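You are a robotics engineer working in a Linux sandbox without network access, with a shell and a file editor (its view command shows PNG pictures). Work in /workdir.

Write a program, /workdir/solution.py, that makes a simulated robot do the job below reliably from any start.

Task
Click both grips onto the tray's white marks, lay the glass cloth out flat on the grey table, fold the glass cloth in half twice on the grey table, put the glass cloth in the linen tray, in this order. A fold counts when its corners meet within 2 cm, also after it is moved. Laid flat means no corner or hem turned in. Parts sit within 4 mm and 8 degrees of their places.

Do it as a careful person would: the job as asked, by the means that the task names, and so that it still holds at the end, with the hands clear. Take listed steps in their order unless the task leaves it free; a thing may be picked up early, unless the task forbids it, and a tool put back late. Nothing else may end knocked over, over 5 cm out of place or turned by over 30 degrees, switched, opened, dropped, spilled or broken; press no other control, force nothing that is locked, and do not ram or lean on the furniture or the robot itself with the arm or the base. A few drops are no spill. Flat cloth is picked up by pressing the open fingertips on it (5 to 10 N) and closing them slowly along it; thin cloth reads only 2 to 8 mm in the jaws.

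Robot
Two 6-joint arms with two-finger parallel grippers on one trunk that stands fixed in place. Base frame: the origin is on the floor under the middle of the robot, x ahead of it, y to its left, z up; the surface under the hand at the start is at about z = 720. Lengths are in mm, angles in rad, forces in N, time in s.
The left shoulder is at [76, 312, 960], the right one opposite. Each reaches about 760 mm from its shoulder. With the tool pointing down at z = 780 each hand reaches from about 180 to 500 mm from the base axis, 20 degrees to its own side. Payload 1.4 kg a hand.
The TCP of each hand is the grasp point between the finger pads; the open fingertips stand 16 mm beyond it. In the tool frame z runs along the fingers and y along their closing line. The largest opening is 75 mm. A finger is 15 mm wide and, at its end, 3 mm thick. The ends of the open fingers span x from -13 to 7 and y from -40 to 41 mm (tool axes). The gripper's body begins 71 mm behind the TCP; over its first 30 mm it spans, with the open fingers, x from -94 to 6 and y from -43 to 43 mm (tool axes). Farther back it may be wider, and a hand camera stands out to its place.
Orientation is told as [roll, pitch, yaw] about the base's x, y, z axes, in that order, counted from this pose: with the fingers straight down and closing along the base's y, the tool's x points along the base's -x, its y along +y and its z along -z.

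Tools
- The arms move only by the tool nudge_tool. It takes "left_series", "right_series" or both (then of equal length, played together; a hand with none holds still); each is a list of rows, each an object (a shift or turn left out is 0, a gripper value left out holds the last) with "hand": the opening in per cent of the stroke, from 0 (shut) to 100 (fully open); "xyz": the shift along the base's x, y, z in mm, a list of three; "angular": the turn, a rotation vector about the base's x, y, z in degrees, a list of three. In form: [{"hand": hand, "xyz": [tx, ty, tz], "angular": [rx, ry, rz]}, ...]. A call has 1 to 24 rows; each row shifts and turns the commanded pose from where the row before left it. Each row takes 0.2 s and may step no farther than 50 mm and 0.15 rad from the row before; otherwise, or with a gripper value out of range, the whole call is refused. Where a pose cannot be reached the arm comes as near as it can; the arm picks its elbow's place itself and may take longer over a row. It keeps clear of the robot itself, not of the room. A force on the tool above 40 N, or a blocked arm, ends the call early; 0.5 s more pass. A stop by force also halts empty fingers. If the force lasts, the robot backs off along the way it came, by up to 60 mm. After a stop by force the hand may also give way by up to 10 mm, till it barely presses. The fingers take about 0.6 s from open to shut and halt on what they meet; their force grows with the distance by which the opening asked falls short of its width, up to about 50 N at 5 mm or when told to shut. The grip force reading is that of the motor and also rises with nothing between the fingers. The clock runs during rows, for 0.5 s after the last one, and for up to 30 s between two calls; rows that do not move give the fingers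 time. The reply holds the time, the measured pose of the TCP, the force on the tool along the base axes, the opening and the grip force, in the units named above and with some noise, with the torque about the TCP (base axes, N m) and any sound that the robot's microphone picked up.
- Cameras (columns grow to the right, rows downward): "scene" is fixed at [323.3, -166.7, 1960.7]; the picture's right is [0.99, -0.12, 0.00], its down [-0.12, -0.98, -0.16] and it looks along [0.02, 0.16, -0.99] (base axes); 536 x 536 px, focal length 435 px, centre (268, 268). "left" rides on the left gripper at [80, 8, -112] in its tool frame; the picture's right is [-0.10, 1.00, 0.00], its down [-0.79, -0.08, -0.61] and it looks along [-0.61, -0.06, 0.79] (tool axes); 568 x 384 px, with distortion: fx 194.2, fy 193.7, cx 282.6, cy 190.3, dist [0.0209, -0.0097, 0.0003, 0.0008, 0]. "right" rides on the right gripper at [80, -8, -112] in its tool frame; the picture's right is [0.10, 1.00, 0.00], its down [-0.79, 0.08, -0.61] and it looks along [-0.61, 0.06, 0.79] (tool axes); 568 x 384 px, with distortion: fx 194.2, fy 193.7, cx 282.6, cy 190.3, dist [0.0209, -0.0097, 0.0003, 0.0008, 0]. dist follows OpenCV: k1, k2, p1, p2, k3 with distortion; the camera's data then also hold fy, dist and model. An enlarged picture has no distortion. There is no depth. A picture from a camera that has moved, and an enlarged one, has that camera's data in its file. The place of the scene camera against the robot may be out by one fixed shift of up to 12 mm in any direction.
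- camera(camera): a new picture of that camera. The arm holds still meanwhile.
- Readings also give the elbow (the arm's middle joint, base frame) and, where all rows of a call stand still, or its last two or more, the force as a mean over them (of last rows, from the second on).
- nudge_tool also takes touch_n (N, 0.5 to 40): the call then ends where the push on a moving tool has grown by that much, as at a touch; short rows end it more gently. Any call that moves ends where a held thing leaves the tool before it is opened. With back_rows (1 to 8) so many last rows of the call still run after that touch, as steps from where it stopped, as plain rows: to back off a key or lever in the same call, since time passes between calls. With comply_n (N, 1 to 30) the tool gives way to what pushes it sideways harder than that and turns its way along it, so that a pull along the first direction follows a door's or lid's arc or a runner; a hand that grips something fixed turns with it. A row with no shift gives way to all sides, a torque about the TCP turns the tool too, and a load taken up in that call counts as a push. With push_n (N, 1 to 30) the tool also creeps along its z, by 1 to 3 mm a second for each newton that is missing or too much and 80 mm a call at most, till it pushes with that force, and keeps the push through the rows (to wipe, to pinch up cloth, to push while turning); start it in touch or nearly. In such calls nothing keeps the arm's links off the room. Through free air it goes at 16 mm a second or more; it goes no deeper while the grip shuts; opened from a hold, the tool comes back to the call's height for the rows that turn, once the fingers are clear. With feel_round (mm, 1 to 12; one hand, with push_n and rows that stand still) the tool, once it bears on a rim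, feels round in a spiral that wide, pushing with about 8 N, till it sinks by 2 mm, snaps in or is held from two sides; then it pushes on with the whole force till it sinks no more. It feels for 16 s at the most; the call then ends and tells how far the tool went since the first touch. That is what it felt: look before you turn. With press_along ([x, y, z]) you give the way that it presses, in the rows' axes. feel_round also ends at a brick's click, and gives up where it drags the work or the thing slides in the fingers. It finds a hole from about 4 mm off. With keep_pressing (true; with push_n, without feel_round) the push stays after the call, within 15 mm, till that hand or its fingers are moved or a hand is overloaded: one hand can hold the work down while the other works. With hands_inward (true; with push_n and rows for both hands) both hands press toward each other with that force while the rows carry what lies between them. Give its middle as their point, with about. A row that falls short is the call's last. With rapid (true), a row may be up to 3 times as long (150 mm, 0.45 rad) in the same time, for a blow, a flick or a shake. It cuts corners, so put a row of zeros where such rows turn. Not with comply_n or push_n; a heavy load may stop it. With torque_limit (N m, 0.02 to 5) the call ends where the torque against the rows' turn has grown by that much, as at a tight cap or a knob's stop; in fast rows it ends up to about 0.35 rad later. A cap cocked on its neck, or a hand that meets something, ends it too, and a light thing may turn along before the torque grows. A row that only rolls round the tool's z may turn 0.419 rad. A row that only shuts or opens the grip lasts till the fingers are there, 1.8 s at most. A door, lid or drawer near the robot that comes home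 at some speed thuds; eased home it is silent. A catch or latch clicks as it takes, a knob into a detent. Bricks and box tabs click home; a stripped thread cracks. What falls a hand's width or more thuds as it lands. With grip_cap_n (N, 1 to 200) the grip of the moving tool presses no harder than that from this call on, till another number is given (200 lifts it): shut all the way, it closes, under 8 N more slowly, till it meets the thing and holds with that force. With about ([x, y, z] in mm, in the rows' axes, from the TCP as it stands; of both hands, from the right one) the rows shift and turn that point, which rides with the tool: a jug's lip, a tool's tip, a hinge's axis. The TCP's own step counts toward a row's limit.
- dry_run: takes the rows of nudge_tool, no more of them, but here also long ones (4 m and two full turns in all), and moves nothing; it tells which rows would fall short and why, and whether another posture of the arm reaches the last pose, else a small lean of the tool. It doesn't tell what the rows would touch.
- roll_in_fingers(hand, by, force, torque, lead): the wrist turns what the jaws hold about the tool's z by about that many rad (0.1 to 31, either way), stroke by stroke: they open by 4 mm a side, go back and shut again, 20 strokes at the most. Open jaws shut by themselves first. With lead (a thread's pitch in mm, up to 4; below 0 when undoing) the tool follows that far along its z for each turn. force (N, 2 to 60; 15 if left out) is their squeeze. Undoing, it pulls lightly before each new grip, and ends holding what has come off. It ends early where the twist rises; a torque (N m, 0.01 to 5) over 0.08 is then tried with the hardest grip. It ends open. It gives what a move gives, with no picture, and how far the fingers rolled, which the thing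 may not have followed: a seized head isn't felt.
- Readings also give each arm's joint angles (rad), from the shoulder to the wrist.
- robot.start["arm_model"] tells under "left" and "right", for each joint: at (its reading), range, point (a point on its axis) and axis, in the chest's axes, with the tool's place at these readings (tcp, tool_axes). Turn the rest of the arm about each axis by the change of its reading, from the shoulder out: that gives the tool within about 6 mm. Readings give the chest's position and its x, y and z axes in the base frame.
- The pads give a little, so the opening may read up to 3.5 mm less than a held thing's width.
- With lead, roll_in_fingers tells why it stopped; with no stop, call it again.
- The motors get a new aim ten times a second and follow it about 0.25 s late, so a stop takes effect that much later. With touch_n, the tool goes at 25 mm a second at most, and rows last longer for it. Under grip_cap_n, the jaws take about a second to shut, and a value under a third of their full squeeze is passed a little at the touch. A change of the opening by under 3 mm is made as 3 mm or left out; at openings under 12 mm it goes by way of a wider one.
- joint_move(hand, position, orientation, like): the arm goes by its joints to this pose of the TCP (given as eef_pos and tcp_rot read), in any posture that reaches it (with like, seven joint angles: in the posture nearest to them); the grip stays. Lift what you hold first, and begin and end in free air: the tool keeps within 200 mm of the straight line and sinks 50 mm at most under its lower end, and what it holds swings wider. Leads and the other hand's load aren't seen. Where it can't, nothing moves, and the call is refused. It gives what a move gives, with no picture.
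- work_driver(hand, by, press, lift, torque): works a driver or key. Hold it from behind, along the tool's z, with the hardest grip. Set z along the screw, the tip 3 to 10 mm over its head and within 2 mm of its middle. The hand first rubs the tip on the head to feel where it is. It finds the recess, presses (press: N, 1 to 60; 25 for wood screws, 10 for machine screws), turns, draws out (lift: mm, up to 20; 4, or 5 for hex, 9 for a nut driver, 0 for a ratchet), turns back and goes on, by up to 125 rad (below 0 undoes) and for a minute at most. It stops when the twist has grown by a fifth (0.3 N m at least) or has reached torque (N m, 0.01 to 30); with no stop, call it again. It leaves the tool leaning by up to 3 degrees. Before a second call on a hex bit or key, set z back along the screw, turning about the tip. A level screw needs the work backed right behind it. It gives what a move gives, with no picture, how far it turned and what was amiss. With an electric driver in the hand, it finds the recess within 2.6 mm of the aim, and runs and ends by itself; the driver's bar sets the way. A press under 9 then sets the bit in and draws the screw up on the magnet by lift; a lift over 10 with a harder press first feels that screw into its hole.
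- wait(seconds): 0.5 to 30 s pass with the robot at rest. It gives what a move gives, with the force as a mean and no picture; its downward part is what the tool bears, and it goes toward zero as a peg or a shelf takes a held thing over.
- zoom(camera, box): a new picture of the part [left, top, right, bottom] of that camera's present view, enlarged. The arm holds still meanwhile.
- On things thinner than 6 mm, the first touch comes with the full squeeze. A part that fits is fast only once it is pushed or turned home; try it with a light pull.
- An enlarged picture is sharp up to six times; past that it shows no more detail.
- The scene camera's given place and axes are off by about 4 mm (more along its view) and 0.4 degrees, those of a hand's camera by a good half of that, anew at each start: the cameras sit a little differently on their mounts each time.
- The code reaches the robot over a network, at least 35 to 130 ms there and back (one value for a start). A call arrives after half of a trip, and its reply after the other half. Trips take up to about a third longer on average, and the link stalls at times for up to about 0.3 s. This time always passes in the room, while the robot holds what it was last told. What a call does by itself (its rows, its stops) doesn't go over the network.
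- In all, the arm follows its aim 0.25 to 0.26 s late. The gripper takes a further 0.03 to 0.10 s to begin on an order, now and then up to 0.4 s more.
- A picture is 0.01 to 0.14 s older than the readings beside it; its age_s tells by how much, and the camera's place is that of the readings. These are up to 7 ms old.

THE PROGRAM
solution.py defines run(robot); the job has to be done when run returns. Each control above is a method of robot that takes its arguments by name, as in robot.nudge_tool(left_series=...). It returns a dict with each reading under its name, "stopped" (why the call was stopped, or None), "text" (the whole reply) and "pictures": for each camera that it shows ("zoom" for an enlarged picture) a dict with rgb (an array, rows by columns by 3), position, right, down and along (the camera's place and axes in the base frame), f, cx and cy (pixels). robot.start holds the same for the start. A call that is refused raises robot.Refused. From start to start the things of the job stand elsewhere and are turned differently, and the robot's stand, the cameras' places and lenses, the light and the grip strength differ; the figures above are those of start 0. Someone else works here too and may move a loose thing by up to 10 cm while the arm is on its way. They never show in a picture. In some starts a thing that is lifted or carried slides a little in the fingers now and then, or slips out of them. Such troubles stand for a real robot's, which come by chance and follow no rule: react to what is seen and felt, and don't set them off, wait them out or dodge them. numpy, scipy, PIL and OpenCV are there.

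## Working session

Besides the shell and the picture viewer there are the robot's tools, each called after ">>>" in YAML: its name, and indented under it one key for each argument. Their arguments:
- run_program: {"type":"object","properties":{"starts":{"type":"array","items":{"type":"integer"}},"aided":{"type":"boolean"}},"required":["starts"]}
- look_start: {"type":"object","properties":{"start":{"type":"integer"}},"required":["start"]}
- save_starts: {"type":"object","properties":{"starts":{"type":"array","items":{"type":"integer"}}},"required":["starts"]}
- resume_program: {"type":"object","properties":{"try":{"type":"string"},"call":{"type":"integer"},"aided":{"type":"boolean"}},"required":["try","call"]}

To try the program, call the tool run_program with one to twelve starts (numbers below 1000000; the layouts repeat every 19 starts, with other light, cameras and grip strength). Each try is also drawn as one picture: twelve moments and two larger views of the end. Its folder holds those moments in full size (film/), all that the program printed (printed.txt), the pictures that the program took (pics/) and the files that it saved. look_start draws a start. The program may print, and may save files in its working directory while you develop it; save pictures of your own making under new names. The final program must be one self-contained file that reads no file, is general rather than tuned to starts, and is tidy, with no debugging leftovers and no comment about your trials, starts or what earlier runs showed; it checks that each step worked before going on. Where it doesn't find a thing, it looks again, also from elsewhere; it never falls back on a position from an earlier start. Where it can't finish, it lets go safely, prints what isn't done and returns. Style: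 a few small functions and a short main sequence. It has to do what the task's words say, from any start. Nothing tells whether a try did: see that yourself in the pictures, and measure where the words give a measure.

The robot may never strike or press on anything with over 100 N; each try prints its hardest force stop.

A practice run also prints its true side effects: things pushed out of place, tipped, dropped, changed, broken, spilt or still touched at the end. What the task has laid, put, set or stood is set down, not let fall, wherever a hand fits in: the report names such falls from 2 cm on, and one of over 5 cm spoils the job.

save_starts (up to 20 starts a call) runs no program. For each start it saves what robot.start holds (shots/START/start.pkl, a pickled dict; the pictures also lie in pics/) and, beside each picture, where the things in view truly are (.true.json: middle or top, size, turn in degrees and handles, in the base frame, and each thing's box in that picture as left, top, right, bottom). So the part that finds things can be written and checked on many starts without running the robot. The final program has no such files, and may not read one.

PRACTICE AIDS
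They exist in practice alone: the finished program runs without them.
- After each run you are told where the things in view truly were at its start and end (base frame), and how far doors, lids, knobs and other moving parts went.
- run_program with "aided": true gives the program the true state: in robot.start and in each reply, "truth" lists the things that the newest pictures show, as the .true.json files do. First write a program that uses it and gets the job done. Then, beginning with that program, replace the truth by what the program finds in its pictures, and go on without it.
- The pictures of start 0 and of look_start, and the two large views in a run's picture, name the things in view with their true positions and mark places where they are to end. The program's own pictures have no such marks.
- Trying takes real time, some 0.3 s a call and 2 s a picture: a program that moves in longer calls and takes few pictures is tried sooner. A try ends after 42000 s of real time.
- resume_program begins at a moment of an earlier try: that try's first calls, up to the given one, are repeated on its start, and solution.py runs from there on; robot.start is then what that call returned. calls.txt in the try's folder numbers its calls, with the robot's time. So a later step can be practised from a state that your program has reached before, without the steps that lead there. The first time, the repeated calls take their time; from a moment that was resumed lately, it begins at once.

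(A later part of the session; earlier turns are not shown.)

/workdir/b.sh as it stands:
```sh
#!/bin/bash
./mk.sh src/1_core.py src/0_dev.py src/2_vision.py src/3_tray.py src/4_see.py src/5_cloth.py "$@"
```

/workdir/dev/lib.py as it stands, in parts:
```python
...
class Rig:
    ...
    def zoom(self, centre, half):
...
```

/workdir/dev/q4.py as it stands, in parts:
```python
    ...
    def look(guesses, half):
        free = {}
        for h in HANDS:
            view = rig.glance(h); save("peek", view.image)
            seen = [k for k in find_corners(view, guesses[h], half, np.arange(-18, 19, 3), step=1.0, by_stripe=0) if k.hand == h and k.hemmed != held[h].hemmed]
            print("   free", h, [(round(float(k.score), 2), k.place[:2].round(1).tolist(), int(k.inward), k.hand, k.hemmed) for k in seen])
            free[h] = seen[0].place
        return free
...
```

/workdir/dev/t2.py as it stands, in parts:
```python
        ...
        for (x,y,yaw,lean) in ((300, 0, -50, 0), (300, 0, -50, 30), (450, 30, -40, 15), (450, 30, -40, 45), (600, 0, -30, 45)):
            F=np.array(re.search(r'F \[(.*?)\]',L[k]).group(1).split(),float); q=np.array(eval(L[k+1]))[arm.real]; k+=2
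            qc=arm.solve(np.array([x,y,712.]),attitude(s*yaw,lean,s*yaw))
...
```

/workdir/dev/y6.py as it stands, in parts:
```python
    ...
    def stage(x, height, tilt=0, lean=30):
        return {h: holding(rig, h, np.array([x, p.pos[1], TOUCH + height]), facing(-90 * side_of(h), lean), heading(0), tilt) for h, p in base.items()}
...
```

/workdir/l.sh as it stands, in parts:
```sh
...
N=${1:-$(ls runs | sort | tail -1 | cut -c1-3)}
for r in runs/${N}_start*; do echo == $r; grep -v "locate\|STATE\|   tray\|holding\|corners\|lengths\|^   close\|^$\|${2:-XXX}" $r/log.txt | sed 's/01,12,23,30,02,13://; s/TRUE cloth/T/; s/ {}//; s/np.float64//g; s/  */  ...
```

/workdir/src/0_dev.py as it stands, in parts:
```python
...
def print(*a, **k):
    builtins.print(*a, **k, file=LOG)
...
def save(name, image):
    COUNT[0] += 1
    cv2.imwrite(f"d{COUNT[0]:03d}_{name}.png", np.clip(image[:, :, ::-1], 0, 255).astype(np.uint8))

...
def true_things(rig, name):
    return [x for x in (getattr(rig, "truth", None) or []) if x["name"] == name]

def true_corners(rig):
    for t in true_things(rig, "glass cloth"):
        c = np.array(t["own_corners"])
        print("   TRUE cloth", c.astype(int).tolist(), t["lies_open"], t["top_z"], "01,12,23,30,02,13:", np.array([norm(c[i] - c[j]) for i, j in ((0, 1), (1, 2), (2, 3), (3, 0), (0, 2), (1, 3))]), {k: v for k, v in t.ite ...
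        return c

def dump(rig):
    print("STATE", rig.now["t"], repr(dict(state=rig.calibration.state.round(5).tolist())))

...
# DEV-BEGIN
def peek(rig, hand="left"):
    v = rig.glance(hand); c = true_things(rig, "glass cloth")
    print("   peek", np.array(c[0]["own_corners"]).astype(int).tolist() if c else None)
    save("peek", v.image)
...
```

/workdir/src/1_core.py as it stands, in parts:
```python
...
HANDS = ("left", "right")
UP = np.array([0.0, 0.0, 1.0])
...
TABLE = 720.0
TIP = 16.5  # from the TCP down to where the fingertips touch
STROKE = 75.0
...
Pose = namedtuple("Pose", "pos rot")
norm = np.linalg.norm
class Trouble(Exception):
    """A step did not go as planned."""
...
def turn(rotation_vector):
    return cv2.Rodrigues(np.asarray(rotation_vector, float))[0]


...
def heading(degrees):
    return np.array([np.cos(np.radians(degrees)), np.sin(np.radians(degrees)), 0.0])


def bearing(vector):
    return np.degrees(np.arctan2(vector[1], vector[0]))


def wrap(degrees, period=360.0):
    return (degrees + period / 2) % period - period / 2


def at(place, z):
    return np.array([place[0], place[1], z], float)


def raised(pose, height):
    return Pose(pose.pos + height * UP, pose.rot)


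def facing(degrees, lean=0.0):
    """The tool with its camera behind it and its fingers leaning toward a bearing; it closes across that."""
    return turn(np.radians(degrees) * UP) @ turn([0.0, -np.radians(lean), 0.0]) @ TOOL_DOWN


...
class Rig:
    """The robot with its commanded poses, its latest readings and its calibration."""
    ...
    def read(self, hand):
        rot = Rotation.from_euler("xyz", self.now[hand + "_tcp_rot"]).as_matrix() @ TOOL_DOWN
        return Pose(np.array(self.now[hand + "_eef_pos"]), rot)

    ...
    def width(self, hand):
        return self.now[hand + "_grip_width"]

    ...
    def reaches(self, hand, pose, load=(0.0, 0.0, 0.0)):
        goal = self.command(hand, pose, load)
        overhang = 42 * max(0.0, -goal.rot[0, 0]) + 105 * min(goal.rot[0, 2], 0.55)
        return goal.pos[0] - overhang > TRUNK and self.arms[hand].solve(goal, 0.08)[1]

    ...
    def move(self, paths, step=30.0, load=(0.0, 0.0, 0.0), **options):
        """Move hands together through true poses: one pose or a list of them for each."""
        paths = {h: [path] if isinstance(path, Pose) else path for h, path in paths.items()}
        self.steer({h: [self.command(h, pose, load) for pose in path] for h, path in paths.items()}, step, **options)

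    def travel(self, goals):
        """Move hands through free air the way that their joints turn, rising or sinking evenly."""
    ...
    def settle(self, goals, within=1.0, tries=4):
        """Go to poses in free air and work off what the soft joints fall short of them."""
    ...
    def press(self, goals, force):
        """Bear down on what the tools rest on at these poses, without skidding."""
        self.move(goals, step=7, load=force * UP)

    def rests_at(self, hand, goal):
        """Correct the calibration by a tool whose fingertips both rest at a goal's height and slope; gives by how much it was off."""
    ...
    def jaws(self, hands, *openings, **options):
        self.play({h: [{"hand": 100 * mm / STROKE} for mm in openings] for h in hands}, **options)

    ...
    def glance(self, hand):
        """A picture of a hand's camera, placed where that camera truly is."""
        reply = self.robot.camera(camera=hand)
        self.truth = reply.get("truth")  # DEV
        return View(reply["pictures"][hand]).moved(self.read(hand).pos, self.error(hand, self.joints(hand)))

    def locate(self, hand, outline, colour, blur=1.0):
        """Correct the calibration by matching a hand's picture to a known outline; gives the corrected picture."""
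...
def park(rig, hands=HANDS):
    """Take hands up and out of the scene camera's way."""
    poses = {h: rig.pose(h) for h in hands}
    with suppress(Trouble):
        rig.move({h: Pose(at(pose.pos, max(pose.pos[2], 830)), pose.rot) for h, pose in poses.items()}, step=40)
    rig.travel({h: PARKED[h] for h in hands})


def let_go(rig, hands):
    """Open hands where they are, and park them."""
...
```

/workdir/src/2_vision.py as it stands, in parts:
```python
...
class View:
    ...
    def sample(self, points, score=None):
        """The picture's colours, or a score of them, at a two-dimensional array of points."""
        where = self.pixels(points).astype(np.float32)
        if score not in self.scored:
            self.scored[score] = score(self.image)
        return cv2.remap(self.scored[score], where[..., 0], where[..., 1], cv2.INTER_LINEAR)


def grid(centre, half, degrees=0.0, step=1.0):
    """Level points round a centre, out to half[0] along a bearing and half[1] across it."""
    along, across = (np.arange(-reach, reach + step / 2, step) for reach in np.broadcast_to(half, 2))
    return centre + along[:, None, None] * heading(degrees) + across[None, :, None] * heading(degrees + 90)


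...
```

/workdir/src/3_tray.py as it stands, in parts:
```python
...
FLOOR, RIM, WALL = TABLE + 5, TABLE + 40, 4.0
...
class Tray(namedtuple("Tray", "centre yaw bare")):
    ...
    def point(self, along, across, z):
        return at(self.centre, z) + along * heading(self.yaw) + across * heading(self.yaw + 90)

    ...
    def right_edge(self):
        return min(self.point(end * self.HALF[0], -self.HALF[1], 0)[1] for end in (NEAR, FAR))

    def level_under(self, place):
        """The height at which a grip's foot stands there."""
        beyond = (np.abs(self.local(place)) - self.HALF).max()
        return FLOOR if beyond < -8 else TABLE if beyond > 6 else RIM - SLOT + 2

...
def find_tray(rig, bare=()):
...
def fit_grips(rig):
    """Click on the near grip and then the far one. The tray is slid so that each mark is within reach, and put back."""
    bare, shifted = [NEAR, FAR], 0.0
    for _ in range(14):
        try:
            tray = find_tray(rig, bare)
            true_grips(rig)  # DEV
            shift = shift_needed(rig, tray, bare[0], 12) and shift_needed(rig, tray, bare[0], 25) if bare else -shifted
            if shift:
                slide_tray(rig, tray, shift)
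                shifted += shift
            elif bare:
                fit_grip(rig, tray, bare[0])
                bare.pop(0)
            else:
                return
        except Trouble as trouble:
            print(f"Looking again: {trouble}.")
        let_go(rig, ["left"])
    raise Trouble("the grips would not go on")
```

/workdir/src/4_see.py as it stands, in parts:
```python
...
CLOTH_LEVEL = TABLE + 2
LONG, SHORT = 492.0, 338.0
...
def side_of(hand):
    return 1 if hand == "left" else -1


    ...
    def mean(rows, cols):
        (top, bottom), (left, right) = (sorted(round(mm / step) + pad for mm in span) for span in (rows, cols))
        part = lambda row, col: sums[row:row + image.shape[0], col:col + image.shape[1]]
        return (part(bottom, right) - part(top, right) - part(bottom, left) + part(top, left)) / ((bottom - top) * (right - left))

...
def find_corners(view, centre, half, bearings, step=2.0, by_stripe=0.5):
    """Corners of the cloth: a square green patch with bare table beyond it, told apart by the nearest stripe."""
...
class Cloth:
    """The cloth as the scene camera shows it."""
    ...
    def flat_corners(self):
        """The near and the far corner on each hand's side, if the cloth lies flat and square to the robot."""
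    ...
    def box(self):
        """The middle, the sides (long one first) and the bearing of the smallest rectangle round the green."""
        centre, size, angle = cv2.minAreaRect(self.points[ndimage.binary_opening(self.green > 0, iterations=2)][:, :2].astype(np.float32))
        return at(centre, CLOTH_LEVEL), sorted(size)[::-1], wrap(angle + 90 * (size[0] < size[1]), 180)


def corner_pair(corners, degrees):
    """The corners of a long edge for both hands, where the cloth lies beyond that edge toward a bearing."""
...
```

View /workdir/m.png

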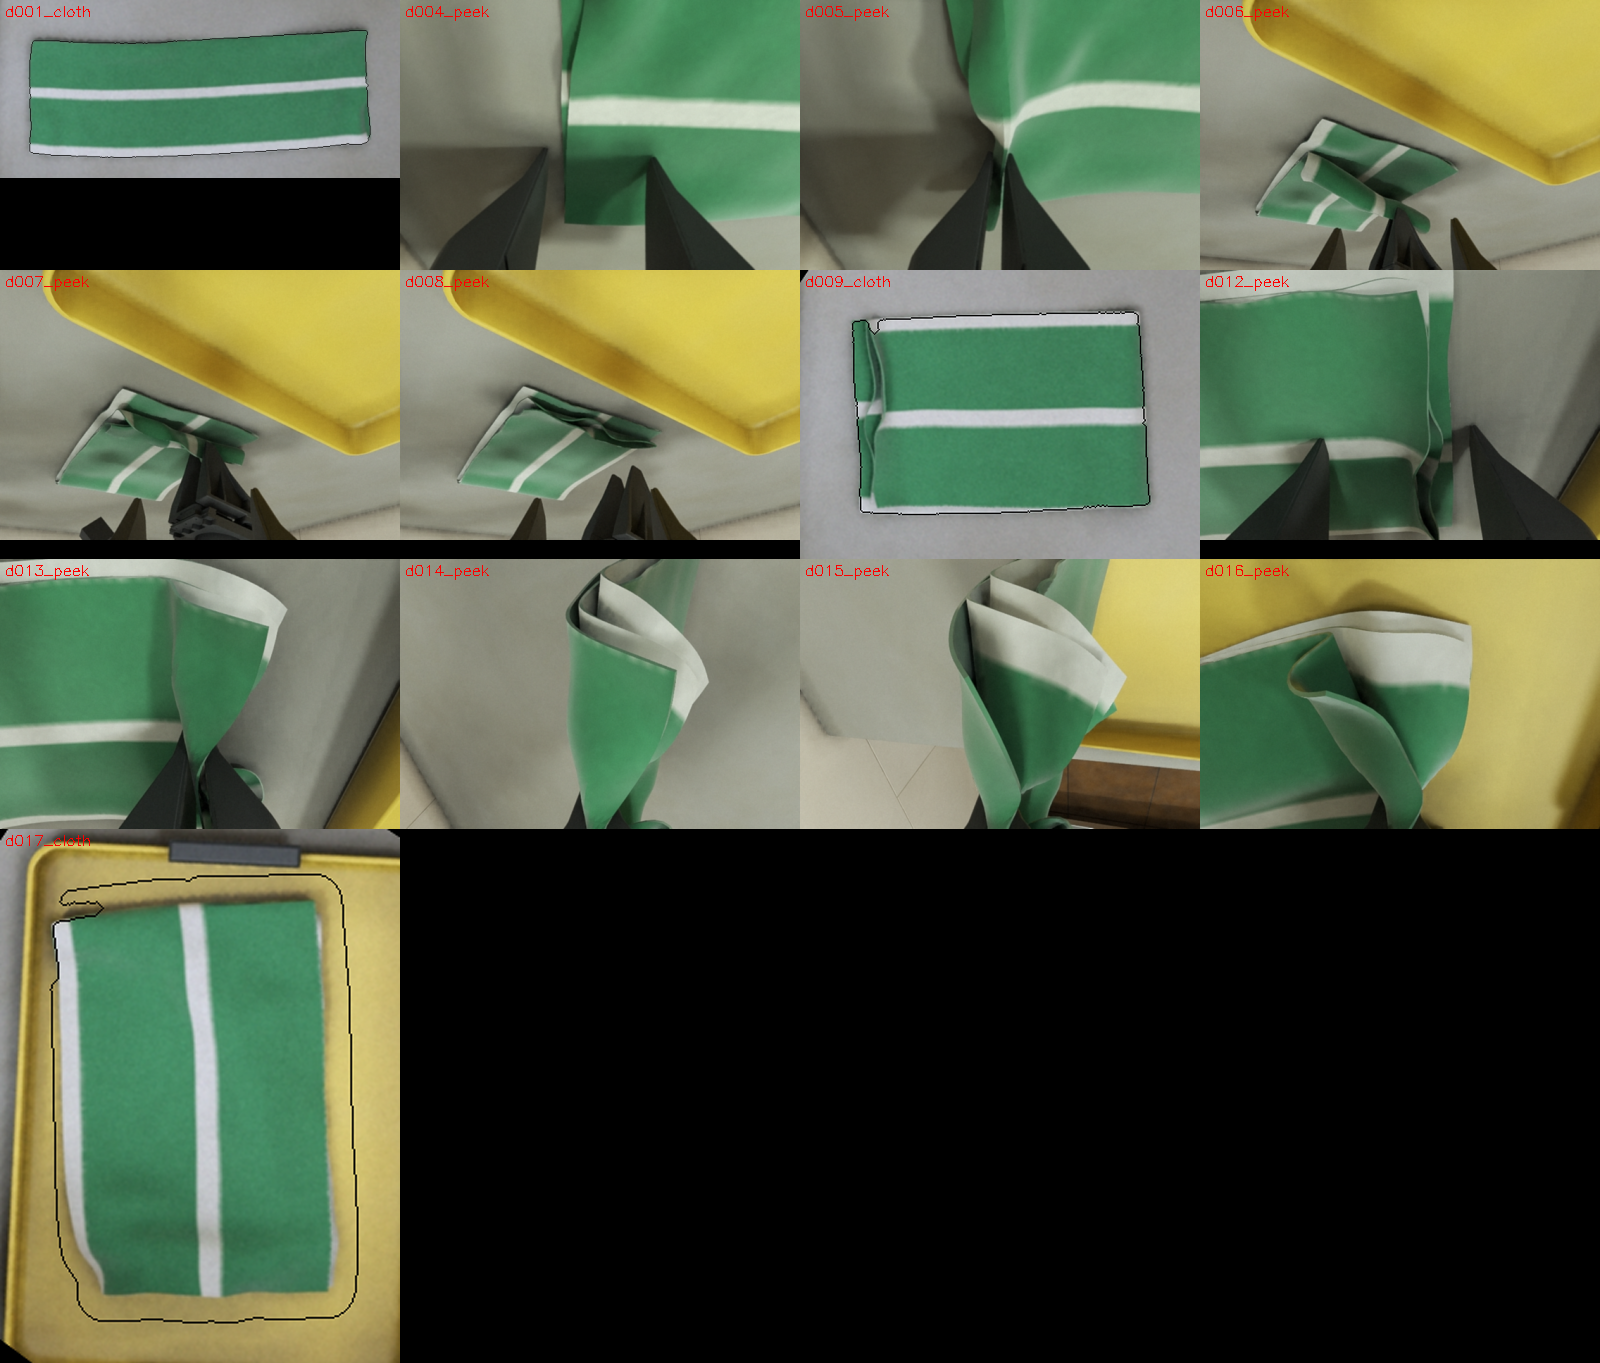

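```bash
cd /workdir; cat > src/5_cloth.py <<'EOF'


# ---------------------------------------------------------------- taking hold of the cloth

TOUCH = TABLE + TIP  # the TCP's height when the fingertips stand on the table
PINCH = 50.0  # the opening with which the pinch of a hem begins
INSET = (40.0, 12.0)  # from a corner to its pinch: along the long edge, and inward
NEAR_EDGE = 315.0  # where the spread cloth is to begin, clear of the trunk


def sight_tray(rig, tray):
    """Learn both arms' errors from the tray, in postures like those for the cloth."""
    for hand in HANDS:
        for across, z, degrees, lean in ((-190, 880, 40, 25), (-170, 830, 15, 30)):
            place = tray.point(-110, across, z)
            rig.travel({hand: holding(rig, hand, np.r_[max(place[0], 335), place[1:]], facing(degrees, lean))})
            rig.locate(hand, tray.outline, yellowness)
        park(rig, [hand])


def leaning(rig, hand, place, degrees, leans=(20, 27, 34, 41, 47, 10, 0, -10)):
    """The tool at a place with the first lean that reaches it."""
    for lean in leans:
        pose = Pose(place, facing(degrees, lean))
        if rig.reaches(hand, pose) and rig.reaches(hand, pose, 12 * UP) and rig.reaches(hand, raised(pose, 90)):
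            return pose
    raise Trouble("a place on the cloth is out of reach")


def tilted(rot, way, degrees):
    """A tool's orientation with the wrist tipped along a level way."""
    return turn(np.radians(degrees) * np.cross(UP, way)) @ rot


def holding(rig, hand, place, rot, way=heading(180)):
    """The pose at a place, tilted along a way or leant as little as the reach needs."""
    for tilt, lean in sorted(product(range(-42, 46, 7), range(-25, 46, 5)), key=lambda change: 2 * change[0] ** 2 + change[1] ** 2):
        pose = Pose(place, tilted(rot, way, tilt) @ turn([0.0, -np.radians(lean), 0.0]))
        if rig.reaches(hand, pose):
            if tilt or lean: print("      holding", hand, place, tilt, lean)  # DEV
            return pose
    raise Trouble("a place for the cloth is out of reach")


def through(*stages):
    return {h: [stage[h] for stage in stages] for h in stages[0]}


def approach(rig, cloth, goals, opening):
    """Come over a cloth that lies level, and match the hands' pictures to it."""
    rig.jaws(list(goals), opening)
    rig.travel({h: holding(rig, h, goal.pos + 120 * UP, goal.rot) for h, goal in goals.items()})
    for hand in goals:
        rig.locate(hand, cloth.outline, greenness)
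    rig.move({h: raised(goal, 50) for h, goal in goals.items()})
    for hand in goals:
        rig.locate(hand, cloth.outline, greenness)


def bear_down(rig, goals, force):
    """Press the open fingertips down till they have found the table's height and slope; gives the poses in which they rest."""
    rig.settle({h: raised(goal, 8) for h, goal in goals.items()})
    rig.move({h: raised(goal, 1) for h, goal in goals.items()}, step=8)
    for _ in range(4):
        with suppress(Trouble):
            rig.press(goals, force)
        misses = [rig.rests_at(h, goal) for h, goal in goals.items()]
        print("      felt", [(round(m[0], 1), round(np.degrees(m[1]), 2)) for m in misses], [rig.now[h + "_contact_force"][2] for h in goals], [rig.pose(h).pos - goal.pos for h, goal in goals.items()])  # DEV
        goals = {h: Pose(at(rig.pose(h).pos, goal.pos[2]), goal.rot) for h, goal in goals.items()}
        if all(abs(slope) < 0.008 and abs(height) < 2 for height, slope in misses):
            break
    return goals


def pinch(rig, goals, force=10):
    """Press the open fingertips on the cloth, gather it between them and lift it a little; gives the poses of the pinch."""
    goals = bear_down(rig, goals, 12)
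    for _ in range(6):
        with suppress(Trouble):  # a call may end as the cloth shifts under the fingers
            rig.press(goals, force)
            rig.jaws(list(goals), *np.arange(max(rig.width(h) for h in goals) - 7, 11.5, -7), 0)
            break
    with suppress(Trouble):
        rig.move({h: [goal, raised(goal, 22)] for h, goal in goals.items()}, step=15)
    peek(rig, goals, f"pinched {[rig.width(h) for h in goals]}")  # DEV
    return goals


def check_hold(rig, hands, layers=1):
    if min(rig.width(h) for h in hands) < 1.8 * layers - 0.9:
        raise Trouble("the fingers do not hold the cloth")


def smooth_out(rig, goals, outward):
    """Set pinched hems down, and open the fingers on them so that the outer ones iron the pleats flat."""
    rig.settle({h: raised(goal, 8) for h, goal in goals.items()}, within=2, tries=2)
    rig.move({h: raised(goal, 1) for h, goal in goals.items()}, step=8)
    rig.press(goals, 4)
    openings = np.linspace(14, PINCH, 5)
    rig.move({h: [Pose(goal.pos + opening / 2 * outward[h], goal.rot) for opening in openings] for h, goal in goals.items()}, load=4 * UP, openings=openings)
    rig.move({h: [raised(rig.pose(h), height) for height in (0, 45)] for h in goals}, step=12)


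# ---------------------------------------------------------------- spreading

def outward_of(corner):
    return side_of(corner.hand) * heading(corner.inward + 90)


def corner_pose(rig, hand, corner):
    return leaning(rig, hand, at(corner.place - INSET[0] * outward_of(corner) + INSET[1] * heading(corner.inward), TOUCH), corner.inward)


def take_corner(rig, hand, corner, thickest=3.3):
    """Pinch up the hem next to a corner, after a close look at it."""
    rig.jaws([hand], PINCH)
    rig.travel({hand: raised(corner_pose(rig, hand, corner), 90)})
    for _ in range(3):
        rig.move({hand: raised(corner_pose(rig, hand, corner), 55)})
        view = rig.glance(hand)
        seen = find_corners(view, corner.place, 90, corner.inward + np.arange(-15, 16, 3), step=1.0, by_stripe=0)
        print("   near", hand, [(round(float(k.score), 2), (k.place - corner.place)[:2].round(1).tolist(), int(k.inward), k.hand, k.hemmed) for k in seen]); save("close", view.image)  # DEV
        seen = [other for other in seen if other[3:] == corner[3:] and norm(other.place - corner.place) < 45]
        if not seen:
            raise Trouble("the corner is no longer there")
        corner = seen[0]
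        goals = pinch(rig, {hand: corner_pose(rig, hand, corner)})
        if 1.2 < rig.width(hand) < thickest:
            return goals[hand]
        smooth_out(rig, goals, {hand: outward_of(corner)})
    raise Trouble("a corner would not be pinched")


def draw_out(rig, hand, corner, target):
    """Draw a corner low over the table to another place."""
    take_corner(rig, hand, corner, thickest=9)
    end = leaning(rig, hand, at(target, TOUCH), 0)
    rig.move({hand: raised(end, 14)}, step=20)
    smooth_out(rig, {hand: end}, {hand: side_of(corner.hand) * heading(90)})
    park(rig, [hand])


def tighten(rig, stage, span, most):
    """Draw the hands apart till the cloth holds them back; gives the span that keeps it just taut."""
    for span in np.arange(span + 12, most, 12):
        rig.move(stage(span), step=10)
        reached = (rig.pose("left").pos - rig.pose("right").pos)[1]
        if span - reached > 14:
            break
    print("   span", span, round(reached, 1))  # DEV
    return reached + 5


def hang_and_lay(rig, corners, middle):
    """Lift the cloth by two corners till it hangs free, and draw it down over the table."""
    first = take_corner(rig, "right", corners["right"])
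    rig.move({"right": Pose(first.pos - 20 * outward_of(corners["right"]) + 15 * UP, first.rot)}, step=15)
    take_corner(rig, "left", corners["left"])

    def both(x, z, lean, span):
        return {h: Pose(np.array([x, middle + side_of(h) * span / 2, z]), facing(0, lean)) for h in HANDS}

    high, end, span = TOUCH + SHORT, NEAR_EDGE + INSET[1], LONG - 2 * INSET[0] - PINCH - 25
    far = next(x for x in range(int(end + SHORT + 60), 400, -10) if all(rig.reaches(h, pose) for h, pose in both(x + 8, high, 82, span).items()))
    rig.move(through(both(430, TOUCH + 170, 45, span - 15), both(540, high, 68, span), both(far, high, 82, span)), step=25)
    span = tighten(rig, lambda span: both(far, high, 82, span), span, LONG - 20)
    peek(rig, [], "hang")  # DEV
    rig.move(through(both(end + 40, TOUCH + 28, 28, span), both(end, TOUCH + 12, 15, span)), step=20)
    smooth_out(rig, both(end, TOUCH, 15, span), {h: side_of(h) * heading(90) for h in HANDS})
    park(rig)


def spread_further(rig, cloth, middle):
    """Take one step toward a flat cloth."""
    corners = corner_pair(cloth.corners(), 0)
    if not corners:
        raise Trouble("no two corners lie open")
    left = corners["left"]
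    if norm(left.place - corners["right"].place) < 300:
        target = left.place + 115 * heading(left.inward + 140)
        draw_out(rig, "right", left, (max(target[0], 350), target[1]))
    else:
        hang_and_lay(rig, corners, middle)


# ---------------------------------------------------------------- folding

def stripe_border(view, place, line):
    """How far ahead of a place the green gives way to the middle stripe."""
    green = (view.sample(grid(at(place, CLOTH_LEVEL - 1), (20, 6), line, 0.25), greenness) > 0).mean(1) > 0.5
    ends = np.nonzero(green[:-1] & ~green[1:])[0] / 4 - 20
    if not len(ends):
        raise Trouble("the middle stripe is not in sight")
    return ends[0]


def first_fold(rig, cloth, flat, middle):
    """Lift the long middle line till both halves hang together, and draw them down away from the robot."""
    ends = {h: flat[h].mean(0) for h in HANDS}
    line = bearing(ends["left"] - ends["right"]) - 90
    goals = {h: leaning(rig, h, at(ends[h] - 14 * side_of(h) * heading(line + 90), TOUCH), line - 90 * side_of(h), (10, 0, 20)) for h in HANDS}
    approach(rig, cloth, goals, 48)
    rig.settle({h: raised(goal, 9) for h, goal in goals.items()})
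    print("   border", {h: stripe_border(rig.glance(h), goal.pos, line) for h, goal in goals.items()})  # DEV
    goals = pinch(rig, {h: Pose(goal.pos + stripe_border(rig.glance(h), goal.pos, line) * heading(line), goal.rot) for h, goal in goals.items()})
    check_hold(rig, HANDS)
    span, end = norm(goals["left"].pos - goals["right"].pos) + 4, 500

    def both(x, height):
        places = {h: np.array([x, middle + side_of(h) * span / 2, TOUCH + height]) for h in HANDS}
        return {h: holding(rig, h, places[h], facing(-90 * side_of(h), 10)) for h in HANDS}

    rig.move(through(both(460, 185), both(end - 230, 175)), step=20)
    peek(rig, [], "hang")  # DEV
    rig.move(through(both(end - 195, 135), both(end - 145, 122), both(end - 90, 75), both(end - 16, 20), both(end, 9)), step=15)
    rig.move(through(*(both(end + opening / 2, 8) for opening in (16, 32, 48))), openings=(16, 32, 48))
    rig.move(through(both(end + 24, 9), both(end + 22, 55)), step=15)
    park(rig)


def strip_end(rig, guess, degrees):
    """The middle of the folded cloth's end that lies near a place, looking along the cloth toward it."""
    points = grid(at(guess, CLOTH_LEVEL), (50, 110), degrees)
    green = rig.look(guess, 120).sample(points, greenness) > 0
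    across = green[:10].mean(0) > 0.8
    if across.sum() < 40:
        raise Trouble("the cloth's end is not in sight")
    last = len(green) - 1 - green[::-1, across].argmax(0)
    print("      end", last[::14] - 50)  # DEV
    return points[int(np.median(last)), 110]


def second_fold(rig, cloth):
    """Sweep up both layers of the strip's right end and roll it over onto the left one, till the fold lies at the middle."""
    centre, size, line = cloth.box()
    line = wrap(line - 90, 180)
    way, half = heading(line + 90), size[0] / 2
    start = at(centre - half * way, TOUCH)

    def over(forward, height, tilt=0.0):
        return {"right": holding(rig, "right", start + forward * way + height * UP, tilted(facing(line, 15), -way, tilt), -way)}

    approach(rig, cloth, over(19, 1, 2.4), 52)
    pinch(rig, over(19, 1, 2.4))
    check_hold(rig, ["right"], layers=2)
    far = strip_end(rig, centre + half * way, line + 90)
    rig.move(through(over(70, 70), over(160, 140), over(half, 175)), step=20)
    start = at(far - 2 * half * way, TOUCH)
    rig.move(over(2 * half - 150, 125), step=15)
    forward = 2 * half - 66
    for _ in range(5):
        rig.move(over(forward, 60), step=15)
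        excess = (far - strip_end(rig, far - half * way, line - 90)) @ way - half + 3
        print("   at", round(forward - 2 * half), "excess", round(excess, 1))  # DEV
        if excess < 2.5:
            break
        forward += np.clip(1.5 * excess, 7, 30)
    rig.move(over(forward + 6, 18), step=12)
    rig.jaws(["right"], 14, 30, 30)
    peek(rig, ["right"], "opened")  # DEV
    rig.move(through(over(forward + 41, 16), over(forward + 47, 35), over(forward + 47, 70)), step=10)
    park(rig, ["right"])


# ---------------------------------------------------------------- putting it away

def stow(rig, cloth, tray):
    """Sweep up all four layers at their loose end, let them hang, and draw them down into the tray."""
    centre, size, line = cloth.box()
    line = wrap(line - 90, 180)
    way = heading(line + 90)
    end = strip_end(rig, centre + size[0] / 2 * way, line + 90)
    upright = leaning(rig, "left", at(end - 28 * way - 25 * heading(line), TOUCH + 2), line, (10, 0, 20))
    goals = {"left": Pose(upright.pos, tilted(upright.rot, way, 3.5))}
    rig.travel({"right": Pose(np.array([340.0, -335.0, 1020.0]), facing(0, 28))})
    approach(rig, cloth, goals, STROKE)
    start = pinch(rig, goals, force=13)["left"].pos
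    check_hold(rig, ["left"], layers=3)

    def carried(place, degrees, tilt):
        ahead = heading(degrees + 90)
        return holding(rig, "left", place, tilted(turn(np.radians(degrees - line) * UP) @ upright.rot, ahead, tilt), ahead)

    def over(along, height, tilt):
        return carried(tray.point(along, -20, FLOOR + TIP + height), tray.yaw + 90, tilt)

    rig.move({"left": [carried(start - 35 * way + 100 * UP, line, 5), carried(start - 100 * way + 265 * UP, line, 25),
                       carried(at((start + tray.point(60, 0, 0)) / 2, TOUCH + 285), 45, 25), over(60, 275, 25), over(125, 255, 25)]}, step=20)
    peek(rig, ["left"], "hang")  # DEV
    rig.move({"left": [over(120, 200, 20), over(82, 170, 15), over(-55, 55, -5), over(-60, 36, -15)]}, step=15)
    peek(rig, ["left"], "low")  # DEV
    rig.move({"left": [over(-60 - opening / 2, 36, -15) for opening in (20, 40, 60)]}, openings=(20, 40, 60))
    rig.move({"left": [over(-90, 37, -15), over(-90, 90, -5)]}, step=15)
    park(rig)
EOF
cat > src/6_main.py <<'EOF'


# ---------------------------------------------------------------- the job

def fold_and_stow(rig):
    """Look at the cloth and take the step that its shape calls for, till it lies folded in the tray."""
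    sight_tray(rig, find_tray(rig))
    folds = 0
    for _ in range(9):
        try:
            tray, cloth = find_tray(rig), Cloth(rig)
            dump(rig)  # DEV
            centre, size, line = cloth.box()
            middle = min(-60, tray.right_edge() - 300)
            print("   box", centre, np.array(size), round(line, 1), "folds", folds)  # DEV
            if folds == 2 and np.abs(np.array(size) - (250, 152)).max() < 30:
                if tray.level_under(centre) == FLOOR:
                    return
                print("STEP stow")  # DEV
                stow(rig, cloth, tray)
            elif folds and np.abs(np.array(size) - (494, 155)).max() < 30:
                folds = 2
                print("STEP fold2")  # DEV
                second_fold(rig, cloth)
            elif flat := cloth.flat_corners():
                folds = 1
                print("STEP fold1")  # DEV
                first_fold(rig, cloth, flat, middle)
            else:
                if folds: raise SystemError  # DEV
                folds = 0
                print("STEP spread")  # DEV
                spread_further(rig, cloth, middle)
        except Trouble as trouble:
            print(f"Looking again: {trouble}.")
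            if "no two corners" in str(trouble): break  # DEV
            let_go(rig, HANDS)
        except SystemError: break  # DEV
    raise Trouble("the cloth is not folded in the tray")


def run(robot):
    rig = Rig(robot)
    try:
        park(rig)
        fit_grips(rig)
        fold_and_stow(rig)
    except Trouble as trouble:
        builtins.print("FAILED", trouble)  # DEV
        let_go(rig, HANDS)
EOF
python3 - <<'EOF'
import re
s = open('/workdir/src/0_dev.py').read()
i = s.index('def peek(')
s = s[:i] + '''def peek(rig, hands, tag=""):
    for h in hands:
        save("peek", rig.robot.zoom(camera=h, box=[150, 60, 420, 240])["pictures"]["zoom"]["rgb"])
    if not hands: save("peek", rig.look((450, -100), 420).image)
    for h in list(hands) + ["left"]:
        rig.glance(h); c = true_things(rig, "glass cloth")
        if c: break
    c = np.array(c[0]["own_corners"]) if c else np.zeros((4, 3))
    print("   peek", tag, [rig.pose(h).pos.round().astype(int).tolist() for h in hands], "c0", c[0].astype(int), "0-3", (c[0] - c[3]).astype(int), "1-2", (c[1] - c[2]).astype(int), "0-1", (c[0] - c[1]).astype(int), "3-2", (c[3] - c[2]).astype(int))
# DEV-END
'''
open('/workdir/src/0_dev.py','w').write(s)
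EOF
cat > st.py <<'EOF'
#!/usr/bin/env python3
# st.py NNN... : one line per step of each try
import sys, glob, re, numpy as np
for n in sys.argv[1:]:
    for d in sorted(glob.glob(f"runs/{n}_start*"), key=lambda d: int(d.split("start")[1])):
        out, step, extra, t = [], "grips", [], ""
        for l in open(d + "/log.txt"):
            if l.startswith("STEP"): step = l.split()[1]; extra = []
            elif "peek pinched" in l: extra.append("w" + re.search(r"\[(.*?)\]", l).group(1).replace(", ", "/"))
            elif l.startswith("Looking again"): extra.append("!" + l[15:60].strip())
            elif l.startswith("STATE"): t = l.split()[1]
            elif "TRUE cloth" in l and step:
                c = np.array(eval(l[l.index("[["):l.index("]]") + 2])); op = float(l[l.index("]]") + 2:].split()[0]); top = float(l[l.index("]]") + 2:].split()[1])
                D = lambda i, j: np.linalg.norm(c[i] - c[j])
                if step == "spread": r = f"{op} h{top - 720:.0f}"
                elif step == "fold1": r = f"{(c[0] - c[1]).tolist()}{(c[3] - c[2]).tolist()} {D(0,1):.0f}/{D(3,2):.0f}".replace(" ", "", 4)
                elif step == "grips": r = ""
                else: r = f"{(c[0] - c[3]).tolist()}{(c[1] - c[2]).tolist()} {D(0,3):.0f}/{D(1,2):.0f}|{D(0,1):.0f}/{D(3,2):.0f}|{D(0,2):.0f}/{D(1,3):.0f}".replace(" ", "", 4)
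                out.append(" ".join([step, *extra, r]).strip()); step = None
        if step: out.append(" ".join([step, *extra, "?"]))
        print(d[5:], "t", t, " ; ".join(out))
EOF
chmod +x st.py; ./b.sh src/6_main.py
```

```text
built
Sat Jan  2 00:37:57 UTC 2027
```

>>> run_program:
  starts: [0,1,2,3,4,5,6,7,8,9,10,11]
  aided: true

```text
start 0: the program ran to its end; ended at 696 s after 522 calls; force stops 0; side effects: none; picture: runs/095_start0/film.png
truly, at the start (base frame, mm): linen tray middle [442.0, 261.0, 740.0], turned -90.0 degrees; tray grip middle [393.0, 281.0, 736.0], turned -90.0 degrees; tray grip middle [492.0, 241.0, 736.0], turned -90.0 degrees; glass cloth middle [489.0, -268.0, 738.0], its own corners [[434.0, -154.0, 721.0], [576.0, -178.0, 721.0], [482.0, -300.0, 743.0], [325.0, -360.0, 722.0]], 30% lying open; grey table top [597.0, -61.0, 720.0], turned -90.0 degrees; linen tray top [442.0, 261.0, 725.0], turned 0.0 degrees
truly, at the end (base frame, mm): linen tray middle [437.0, 259.0, 740.0], turned -90.0 degrees; tray grip middle [274.0, 260.0, 759.0], turned -91.0 degrees; tray grip middle [600.0, 258.0, 759.0], turned -91.0 degrees; glass cloth middle [479.0, -192.0, 725.0], its own corners [[310.0, 33.0, 721.0], [595.0, 13.0, 724.0], [637.0, -358.0, 721.0], [439.0, -272.0, 725.0]], 72% lying open; grey table top [597.0, -61.0, 720.0], turned -90.0 degrees; linen tray top [437.0, 259.0, 725.0], turned 0.0 degrees
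FAILED the cloth is not folded in the tray

start 1: the program ran to its end; ended at 669 s after 545 calls; force stops 0; side effects: none; picture: runs/095_start1/film.png
truly, at the start (base frame, mm): linen tray middle [440.0, 248.0, 740.0], turned -91.0 degrees; tray grip middle [391.0, 270.0, 736.0], turned -91.0 degrees; tray grip middle [490.0, 227.0, 736.0], turned -91.0 degrees; glass cloth middle [489.0, -268.0, 738.0], its own corners [[434.0, -154.0, 721.0], [576.0, -178.0, 721.0], [482.0, -300.0, 743.0], [325.0, -360.0, 722.0]], 30% lying open; grey table top [597.0, -61.0, 720.0], turned -90.0 degrees; linen tray top [440.0, 248.0, 725.0], turned -1.0 degrees
truly, at the end (base frame, mm): linen tray middle [456.0, 247.0, 740.0], turned -88.0 degrees; tray grip middle [293.0, 242.0, 759.0], turned -89.0 degrees; tray grip middle [619.0, 251.0, 759.0], turned -88.0 degrees; glass cloth middle [490.0, -203.0, 725.0], its own corners [[328.0, 39.0, 721.0], [627.0, 35.0, 721.0], [631.0, -406.0, 721.0], [399.0, -335.0, 721.0]], 83% lying open; grey table top [597.0, -61.0, 720.0], turned -90.0 degrees; linen tray top [456.0, 247.0, 725.0], turned 2.0 degrees
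FAILED the cloth is not folded in the tray

start 2: the program ran to its end; ended at 190 s after 175 calls; force stops 0; side effects: none; picture: runs/095_start2/film.png
truly, at the start (base frame, mm): linen tray middle [405.0, 291.0, 740.0], turned -80.0 degrees; tray grip middle [352.0, 303.0, 736.0], turned -80.0 degrees; tray grip middle [457.0, 280.0, 736.0], turned -80.0 degrees; glass cloth middle [439.0, -218.0, 738.0], its own corners [[384.0, -104.0, 721.0], [526.0, -128.0, 721.0], [432.0, -250.0, 743.0], [275.0, -310.0, 722.0]], 30% lying open; grey table top [547.0, -11.0, 720.0], turned -90.0 degrees; linen tray top [405.0, 291.0, 725.0], turned 10.0 degrees
truly, at the end (base frame, mm): linen tray middle [407.0, 293.0, 740.0], turned -78.0 degrees; tray grip middle [248.0, 259.0, 759.0], turned -78.0 degrees; tray grip middle [567.0, 327.0, 759.0], turned -78.0 degrees; glass cloth middle [424.0, -163.0, 733.0], its own corners [[352.0, 75.0, 721.0], [533.0, -63.0, 721.0], [439.0, -240.0, 729.0], [270.0, -321.0, 722.0]], 47% lying open; grey table top [547.0, -11.0, 720.0], turned -90.0 degrees; linen tray top [407.0, 293.0, 725.0], turned 12.0 degrees
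FAILED the cloth is not folded in the tray

start 3: the program ran to its end; ended at 173 s after 170 calls; force stops 0; side effects: none; picture: runs/095_start3/film.png
truly, at the start (base frame, mm): linen tray middle [454.0, 299.0, 740.0], turned -93.0 degrees; tray grip middle [405.0, 321.0, 736.0], turned -93.0 degrees; tray grip middle [503.0, 276.0, 736.0], turned -93.0 degrees; glass cloth middle [489.0, -218.0, 738.0], its own corners [[434.0, -104.0, 721.0], [576.0, -128.0, 721.0], [482.0, -250.0, 743.0], [325.0, -310.0, 722.0]], 30% lying open; grey table top [597.0, -11.0, 720.0], turned -90.0 degrees; linen tray top [454.0, 299.0, 725.0], turned -3.0 degrees
truly, at the end (base frame, mm): linen tray middle [468.0, 301.0, 740.0], turned -91.0 degrees; tray grip middle [305.0, 303.0, 759.0], turned -91.0 degrees; tray grip middle [631.0, 299.0, 759.0], turned -90.0 degrees; glass cloth middle [471.0, -176.0, 733.0], its own corners [[376.0, -3.0, 721.0], [575.0, -78.0, 721.0], [488.0, -243.0, 729.0], [318.0, -328.0, 722.0]], 42% lying open; grey table top [597.0, -11.0, 720.0], turned -90.0 degrees; linen tray top [468.0, 301.0, 725.0], turned -1.0 degrees
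FAILED the cloth is not folded in the tray

start 4: the program ran to its end; ended at 365 s after 295 calls; force stops 0; side effects: none; picture: runs/095_start4/film.png
truly, at the start (base frame, mm): linen tray middle [390.0, 259.0, 740.0], turned -89.0 degrees; tray grip middle [339.0, 278.0, 736.0], turned -89.0 degrees; tray grip middle [440.0, 240.0, 736.0], turned -89.0 degrees; glass cloth middle [439.0, -268.0, 738.0], its own corners [[384.0, -154.0, 721.0], [526.0, -178.0, 721.0], [432.0, -300.0, 743.0], [275.0, -360.0, 722.0]], 30% lying open; grey table top [547.0, -61.0, 720.0], turned -90.0 degrees; linen tray top [390.0, 259.0, 725.0], turned 1.0 degrees
truly, at the end (base frame, mm): linen tray middle [402.0, 266.0, 740.0], turned -87.0 degrees; tray grip middle [239.0, 256.0, 759.0], turned -86.0 degrees; tray grip middle [565.0, 275.0, 759.0], turned -87.0 degrees; glass cloth middle [469.0, -169.0, 722.0], its own corners [[326.0, 93.0, 722.0], [652.0, 59.0, 721.0], [607.0, -431.0, 721.0], [279.0, -390.0, 724.0]], 97% lying open; grey table top [547.0, -61.0, 720.0], turned -90.0 degrees; linen tray top [402.0, 266.0, 725.0], turned 3.0 degrees
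FAILED the cloth is not folded in the tray

start 5: the program ran to its end; ended at 540 s after 424 calls; force stops 0; side effects: none; picture: runs/095_start5/film.png
truly, at the start (base frame, mm): linen tray middle [447.0, 250.0, 740.0], turned -99.0 degrees; tray grip middle [401.0, 278.0, 736.0], turned -99.0 degrees; tray grip middle [493.0, 222.0, 736.0], turned -99.0 degrees; glass cloth middle [489.0, -268.0, 738.0], its own corners [[434.0, -154.0, 721.0], [576.0, -178.0, 721.0], [482.0, -300.0, 743.0], [325.0, -360.0, 722.0]], 30% lying open; grey table top [597.0, -61.0, 720.0], turned -90.0 degrees; linen tray top [447.0, 250.0, 725.0], turned -9.0 degrees
truly, at the end (base frame, mm): linen tray middle [441.0, 255.0, 740.0], turned -99.0 degrees; tray grip middle [280.0, 279.0, 759.0], turned -98.0 degrees; tray grip middle [603.0, 230.0, 759.0], turned -99.0 degrees; glass cloth middle [468.0, -187.0, 725.0], its own corners [[326.0, -46.0, 721.0], [612.0, -10.0, 721.0], [650.0, -383.0, 721.0], [370.0, -353.0, 721.0]], 80% lying open; grey table top [597.0, -61.0, 720.0], turned -90.0 degrees; linen tray top [441.0, 255.0, 725.0], turned -9.0 degrees
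FAILED the cloth is not folded in the tray

start 6: the program ran to its end; ended at 667 s after 534 calls; force stops 0; side effects: none; picture: runs/095_start6/film.png
truly, at the start (base frame, mm): linen tray middle [392.0, 369.0, 740.0], turned -91.0 degrees; tray grip middle [343.0, 390.0, 736.0], turned -91.0 degrees; tray grip middle [442.0, 348.0, 736.0], turned -91.0 degrees; glass cloth middle [439.0, -168.0, 738.0], its own corners [[384.0, -54.0, 721.0], [526.0, -78.0, 721.0], [432.0, -200.0, 743.0], [275.0, -260.0, 722.0]], 30% lying open; grey table top [547.0, 39.0, 720.0], turned -90.0 degrees; linen tray top [392.0, 369.0, 725.0], turned -1.0 degrees
truly, at the end (base frame, mm): linen tray middle [402.0, 375.0, 740.0], turned -89.0 degrees; tray grip middle [239.0, 373.0, 759.0], turned -89.0 degrees; tray grip middle [565.0, 377.0, 759.0], turned -89.0 degrees; glass cloth middle [453.0, -112.0, 724.0], its own corners [[253.0, 73.0, 721.0], [586.0, 123.0, 721.0], [619.0, -202.0, 721.0], [404.0, -192.0, 721.0]], 72% lying open; grey table top [547.0, 39.0, 720.0], turned -90.0 degrees; linen tray top [402.0, 375.0, 725.0], turned 1.0 degrees
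FAILED the cloth is not folded in the tray

start 7: the program ran to its end; ended at 620 s after 512 calls; force stops 0; side effects: none; picture: runs/095_start7/film.png
truly, at the start (base frame, mm): linen tray middle [392.0, 319.0, 740.0], turned -91.0 degrees; tray grip middle [343.0, 340.0, 736.0], turned -91.0 degrees; tray grip middle [442.0, 298.0, 736.0], turned -91.0 degrees; glass cloth middle [439.0, -218.0, 738.0], its own corners [[384.0, -104.0, 721.0], [526.0, -128.0, 721.0], [432.0, -250.0, 743.0], [275.0, -310.0, 722.0]], 30% lying open; grey table top [547.0, -11.0, 720.0], turned -90.0 degrees; linen tray top [392.0, 319.0, 725.0], turned -1.0 degrees
truly, at the end (base frame, mm): linen tray middle [405.0, 321.0, 740.0], turned -89.0 degrees; tray grip middle [242.0, 319.0, 759.0], turned -89.0 degrees; tray grip middle [568.0, 323.0, 759.0], turned -89.0 degrees; glass cloth middle [462.0, -155.0, 725.0], its own corners [[260.0, 33.0, 725.0], [590.0, 95.0, 721.0], [551.0, -353.0, 721.0], [437.0, -249.0, 721.0]], 79% lying open; grey table top [547.0, -11.0, 720.0], turned -90.0 degrees; linen tray top [405.0, 321.0, 725.0], turned 1.0 degrees
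FAILED the cloth is not folded in the tray

start 8: the program ran to its end; ended at 403 s after 324 calls; force stops 0; side effects: none; picture: runs/095_start8/film.png
truly, at the start (base frame, mm): linen tray middle [446.0, 254.0, 740.0], turned -87.0 degrees; tray grip middle [395.0, 271.0, 736.0], turned -87.0 degrees; tray grip middle [497.0, 237.0, 736.0], turned -87.0 degrees; glass cloth middle [489.0, -268.0, 738.0], its own corners [[434.0, -154.0, 721.0], [576.0, -178.0, 721.0], [482.0, -300.0, 743.0], [325.0, -360.0, 722.0]], 30% lying open; grey table top [597.0, -61.0, 720.0], turned -90.0 degrees; linen tray top [446.0, 254.0, 725.0], turned 3.0 degrees
truly, at the end (base frame, mm): linen tray middle [436.0, 254.0, 740.0], turned -86.0 degrees; tray grip middle [273.0, 241.0, 759.0], turned -86.0 degrees; tray grip middle [599.0, 266.0, 759.0], turned -86.0 degrees; glass cloth middle [463.0, -229.0, 733.0], its own corners [[381.0, 7.0, 726.0], [586.0, -136.0, 721.0], [483.0, -294.0, 730.0], [312.0, -347.0, 721.0]], 49% lying open; grey table top [597.0, -61.0, 720.0], turned -90.0 degrees; linen tray top [436.0, 254.0, 725.0], turned 4.0 degrees
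FAILED the cloth is not folded in the tray

start 9: the program ran to its end; ended at 282 s after 260 calls; force stops 0; side effects: none; picture: runs/095_start9/film.png
truly, at the start (base frame, mm): linen tray middle [505.0, 218.0, 740.0], turned -92.0 degrees; tray grip middle [456.0, 240.0, 736.0], turned -92.0 degrees; tray grip middle [555.0, 196.0, 736.0], turned -92.0 degrees; glass cloth middle [539.0, -318.0, 738.0], its own corners [[484.0, -204.0, 721.0], [626.0, -228.0, 721.0], [532.0, -350.0, 743.0], [375.0, -410.0, 722.0]], 30% lying open; grey table top [647.0, -111.0, 720.0], turned -90.0 degrees; linen tray top [505.0, 218.0, 725.0], turned -2.0 degrees
truly, at the end (base frame, mm): linen tray middle [506.0, 225.0, 740.0], turned -92.0 degrees; tray grip middle [344.0, 231.0, 759.0], turned -92.0 degrees; tray grip middle [669.0, 220.0, 759.0], turned -92.0 degrees; glass cloth middle [480.0, -149.0, 735.0], its own corners [[352.0, -25.0, 721.0], [572.0, -42.0, 721.0], [497.0, -207.0, 722.0], [335.0, -288.0, 722.0]], 39% lying open; grey table top [647.0, -111.0, 720.0], turned -90.0 degrees; linen tray top [506.0, 225.0, 725.0], turned -2.0 degrees
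FAILED the cloth is not folded in the tray

start 10: the program ran to its end; ended at 567 s after 460 calls; force stops 0; side effects: none; picture: runs/095_start10/film.png
truly, at the start (base frame, mm): linen tray middle [401.0, 353.0, 740.0], turned -92.0 degrees; tray grip middle [352.0, 375.0, 736.0], turned -92.0 degrees; tray grip middle [450.0, 331.0, 736.0], turned -92.0 degrees; glass cloth middle [439.0, -168.0, 738.0], its own corners [[384.0, -54.0, 721.0], [526.0, -78.0, 721.0], [432.0, -200.0, 743.0], [275.0, -260.0, 722.0]], 30% lying open; grey table top [547.0, 39.0, 720.0], turned -90.0 degrees; linen tray top [401.0, 353.0, 725.0], turned -2.0 degrees
truly, at the end (base frame, mm): linen tray middle [410.0, 355.0, 740.0], turned -91.0 degrees; tray grip middle [247.0, 358.0, 759.0], turned -91.0 degrees; tray grip middle [573.0, 352.0, 759.0], turned -91.0 degrees; glass cloth middle [419.0, 355.0, 732.0], its own corners [[310.0, 288.0, 726.0], [316.0, 289.0, 726.0], [297.0, 295.0, 742.0], [300.0, 288.0, 731.0]], 25% lying open; grey table top [547.0, 39.0, 720.0], turned -90.0 degrees; linen tray top [410.0, 355.0, 725.0], turned -1.0 degrees

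start 11: the program ran to its end; ended at 294 s after 259 calls; force stops 0; side effects: none; picture: runs/095_start11/film.png
truly, at the start (base frame, mm): linen tray middle [392.0, 298.0, 740.0], turned -86.0 degrees; tray grip middle [341.0, 314.0, 736.0], turned -86.0 degrees; tray grip middle [443.0, 281.0, 736.0], turned -86.0 degrees; glass cloth middle [439.0, -218.0, 738.0], its own corners [[384.0, -104.0, 721.0], [526.0, -128.0, 721.0], [432.0, -250.0, 743.0], [275.0, -310.0, 722.0]], 30% lying open; grey table top [547.0, -11.0, 720.0], turned -90.0 degrees; linen tray top [392.0, 298.0, 725.0], turned 4.0 degrees
truly, at the end (base frame, mm): linen tray middle [400.0, 306.0, 740.0], turned -84.0 degrees; tray grip middle [238.0, 290.0, 759.0], turned -84.0 degrees; tray grip middle [562.0, 322.0, 759.0], turned -84.0 degrees; glass cloth middle [414.0, -88.0, 735.0], its own corners [[354.0, 59.0, 721.0], [527.0, -26.0, 721.0], [405.0, -128.0, 735.0], [232.0, -173.0, 722.0]], 34% lying open; grey table top [547.0, -11.0, 720.0], turned -90.0 degrees; linen tray top [400.0, 306.0, 725.0], turned 6.0 degrees
FAILED the cloth is not folded in the tray
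```

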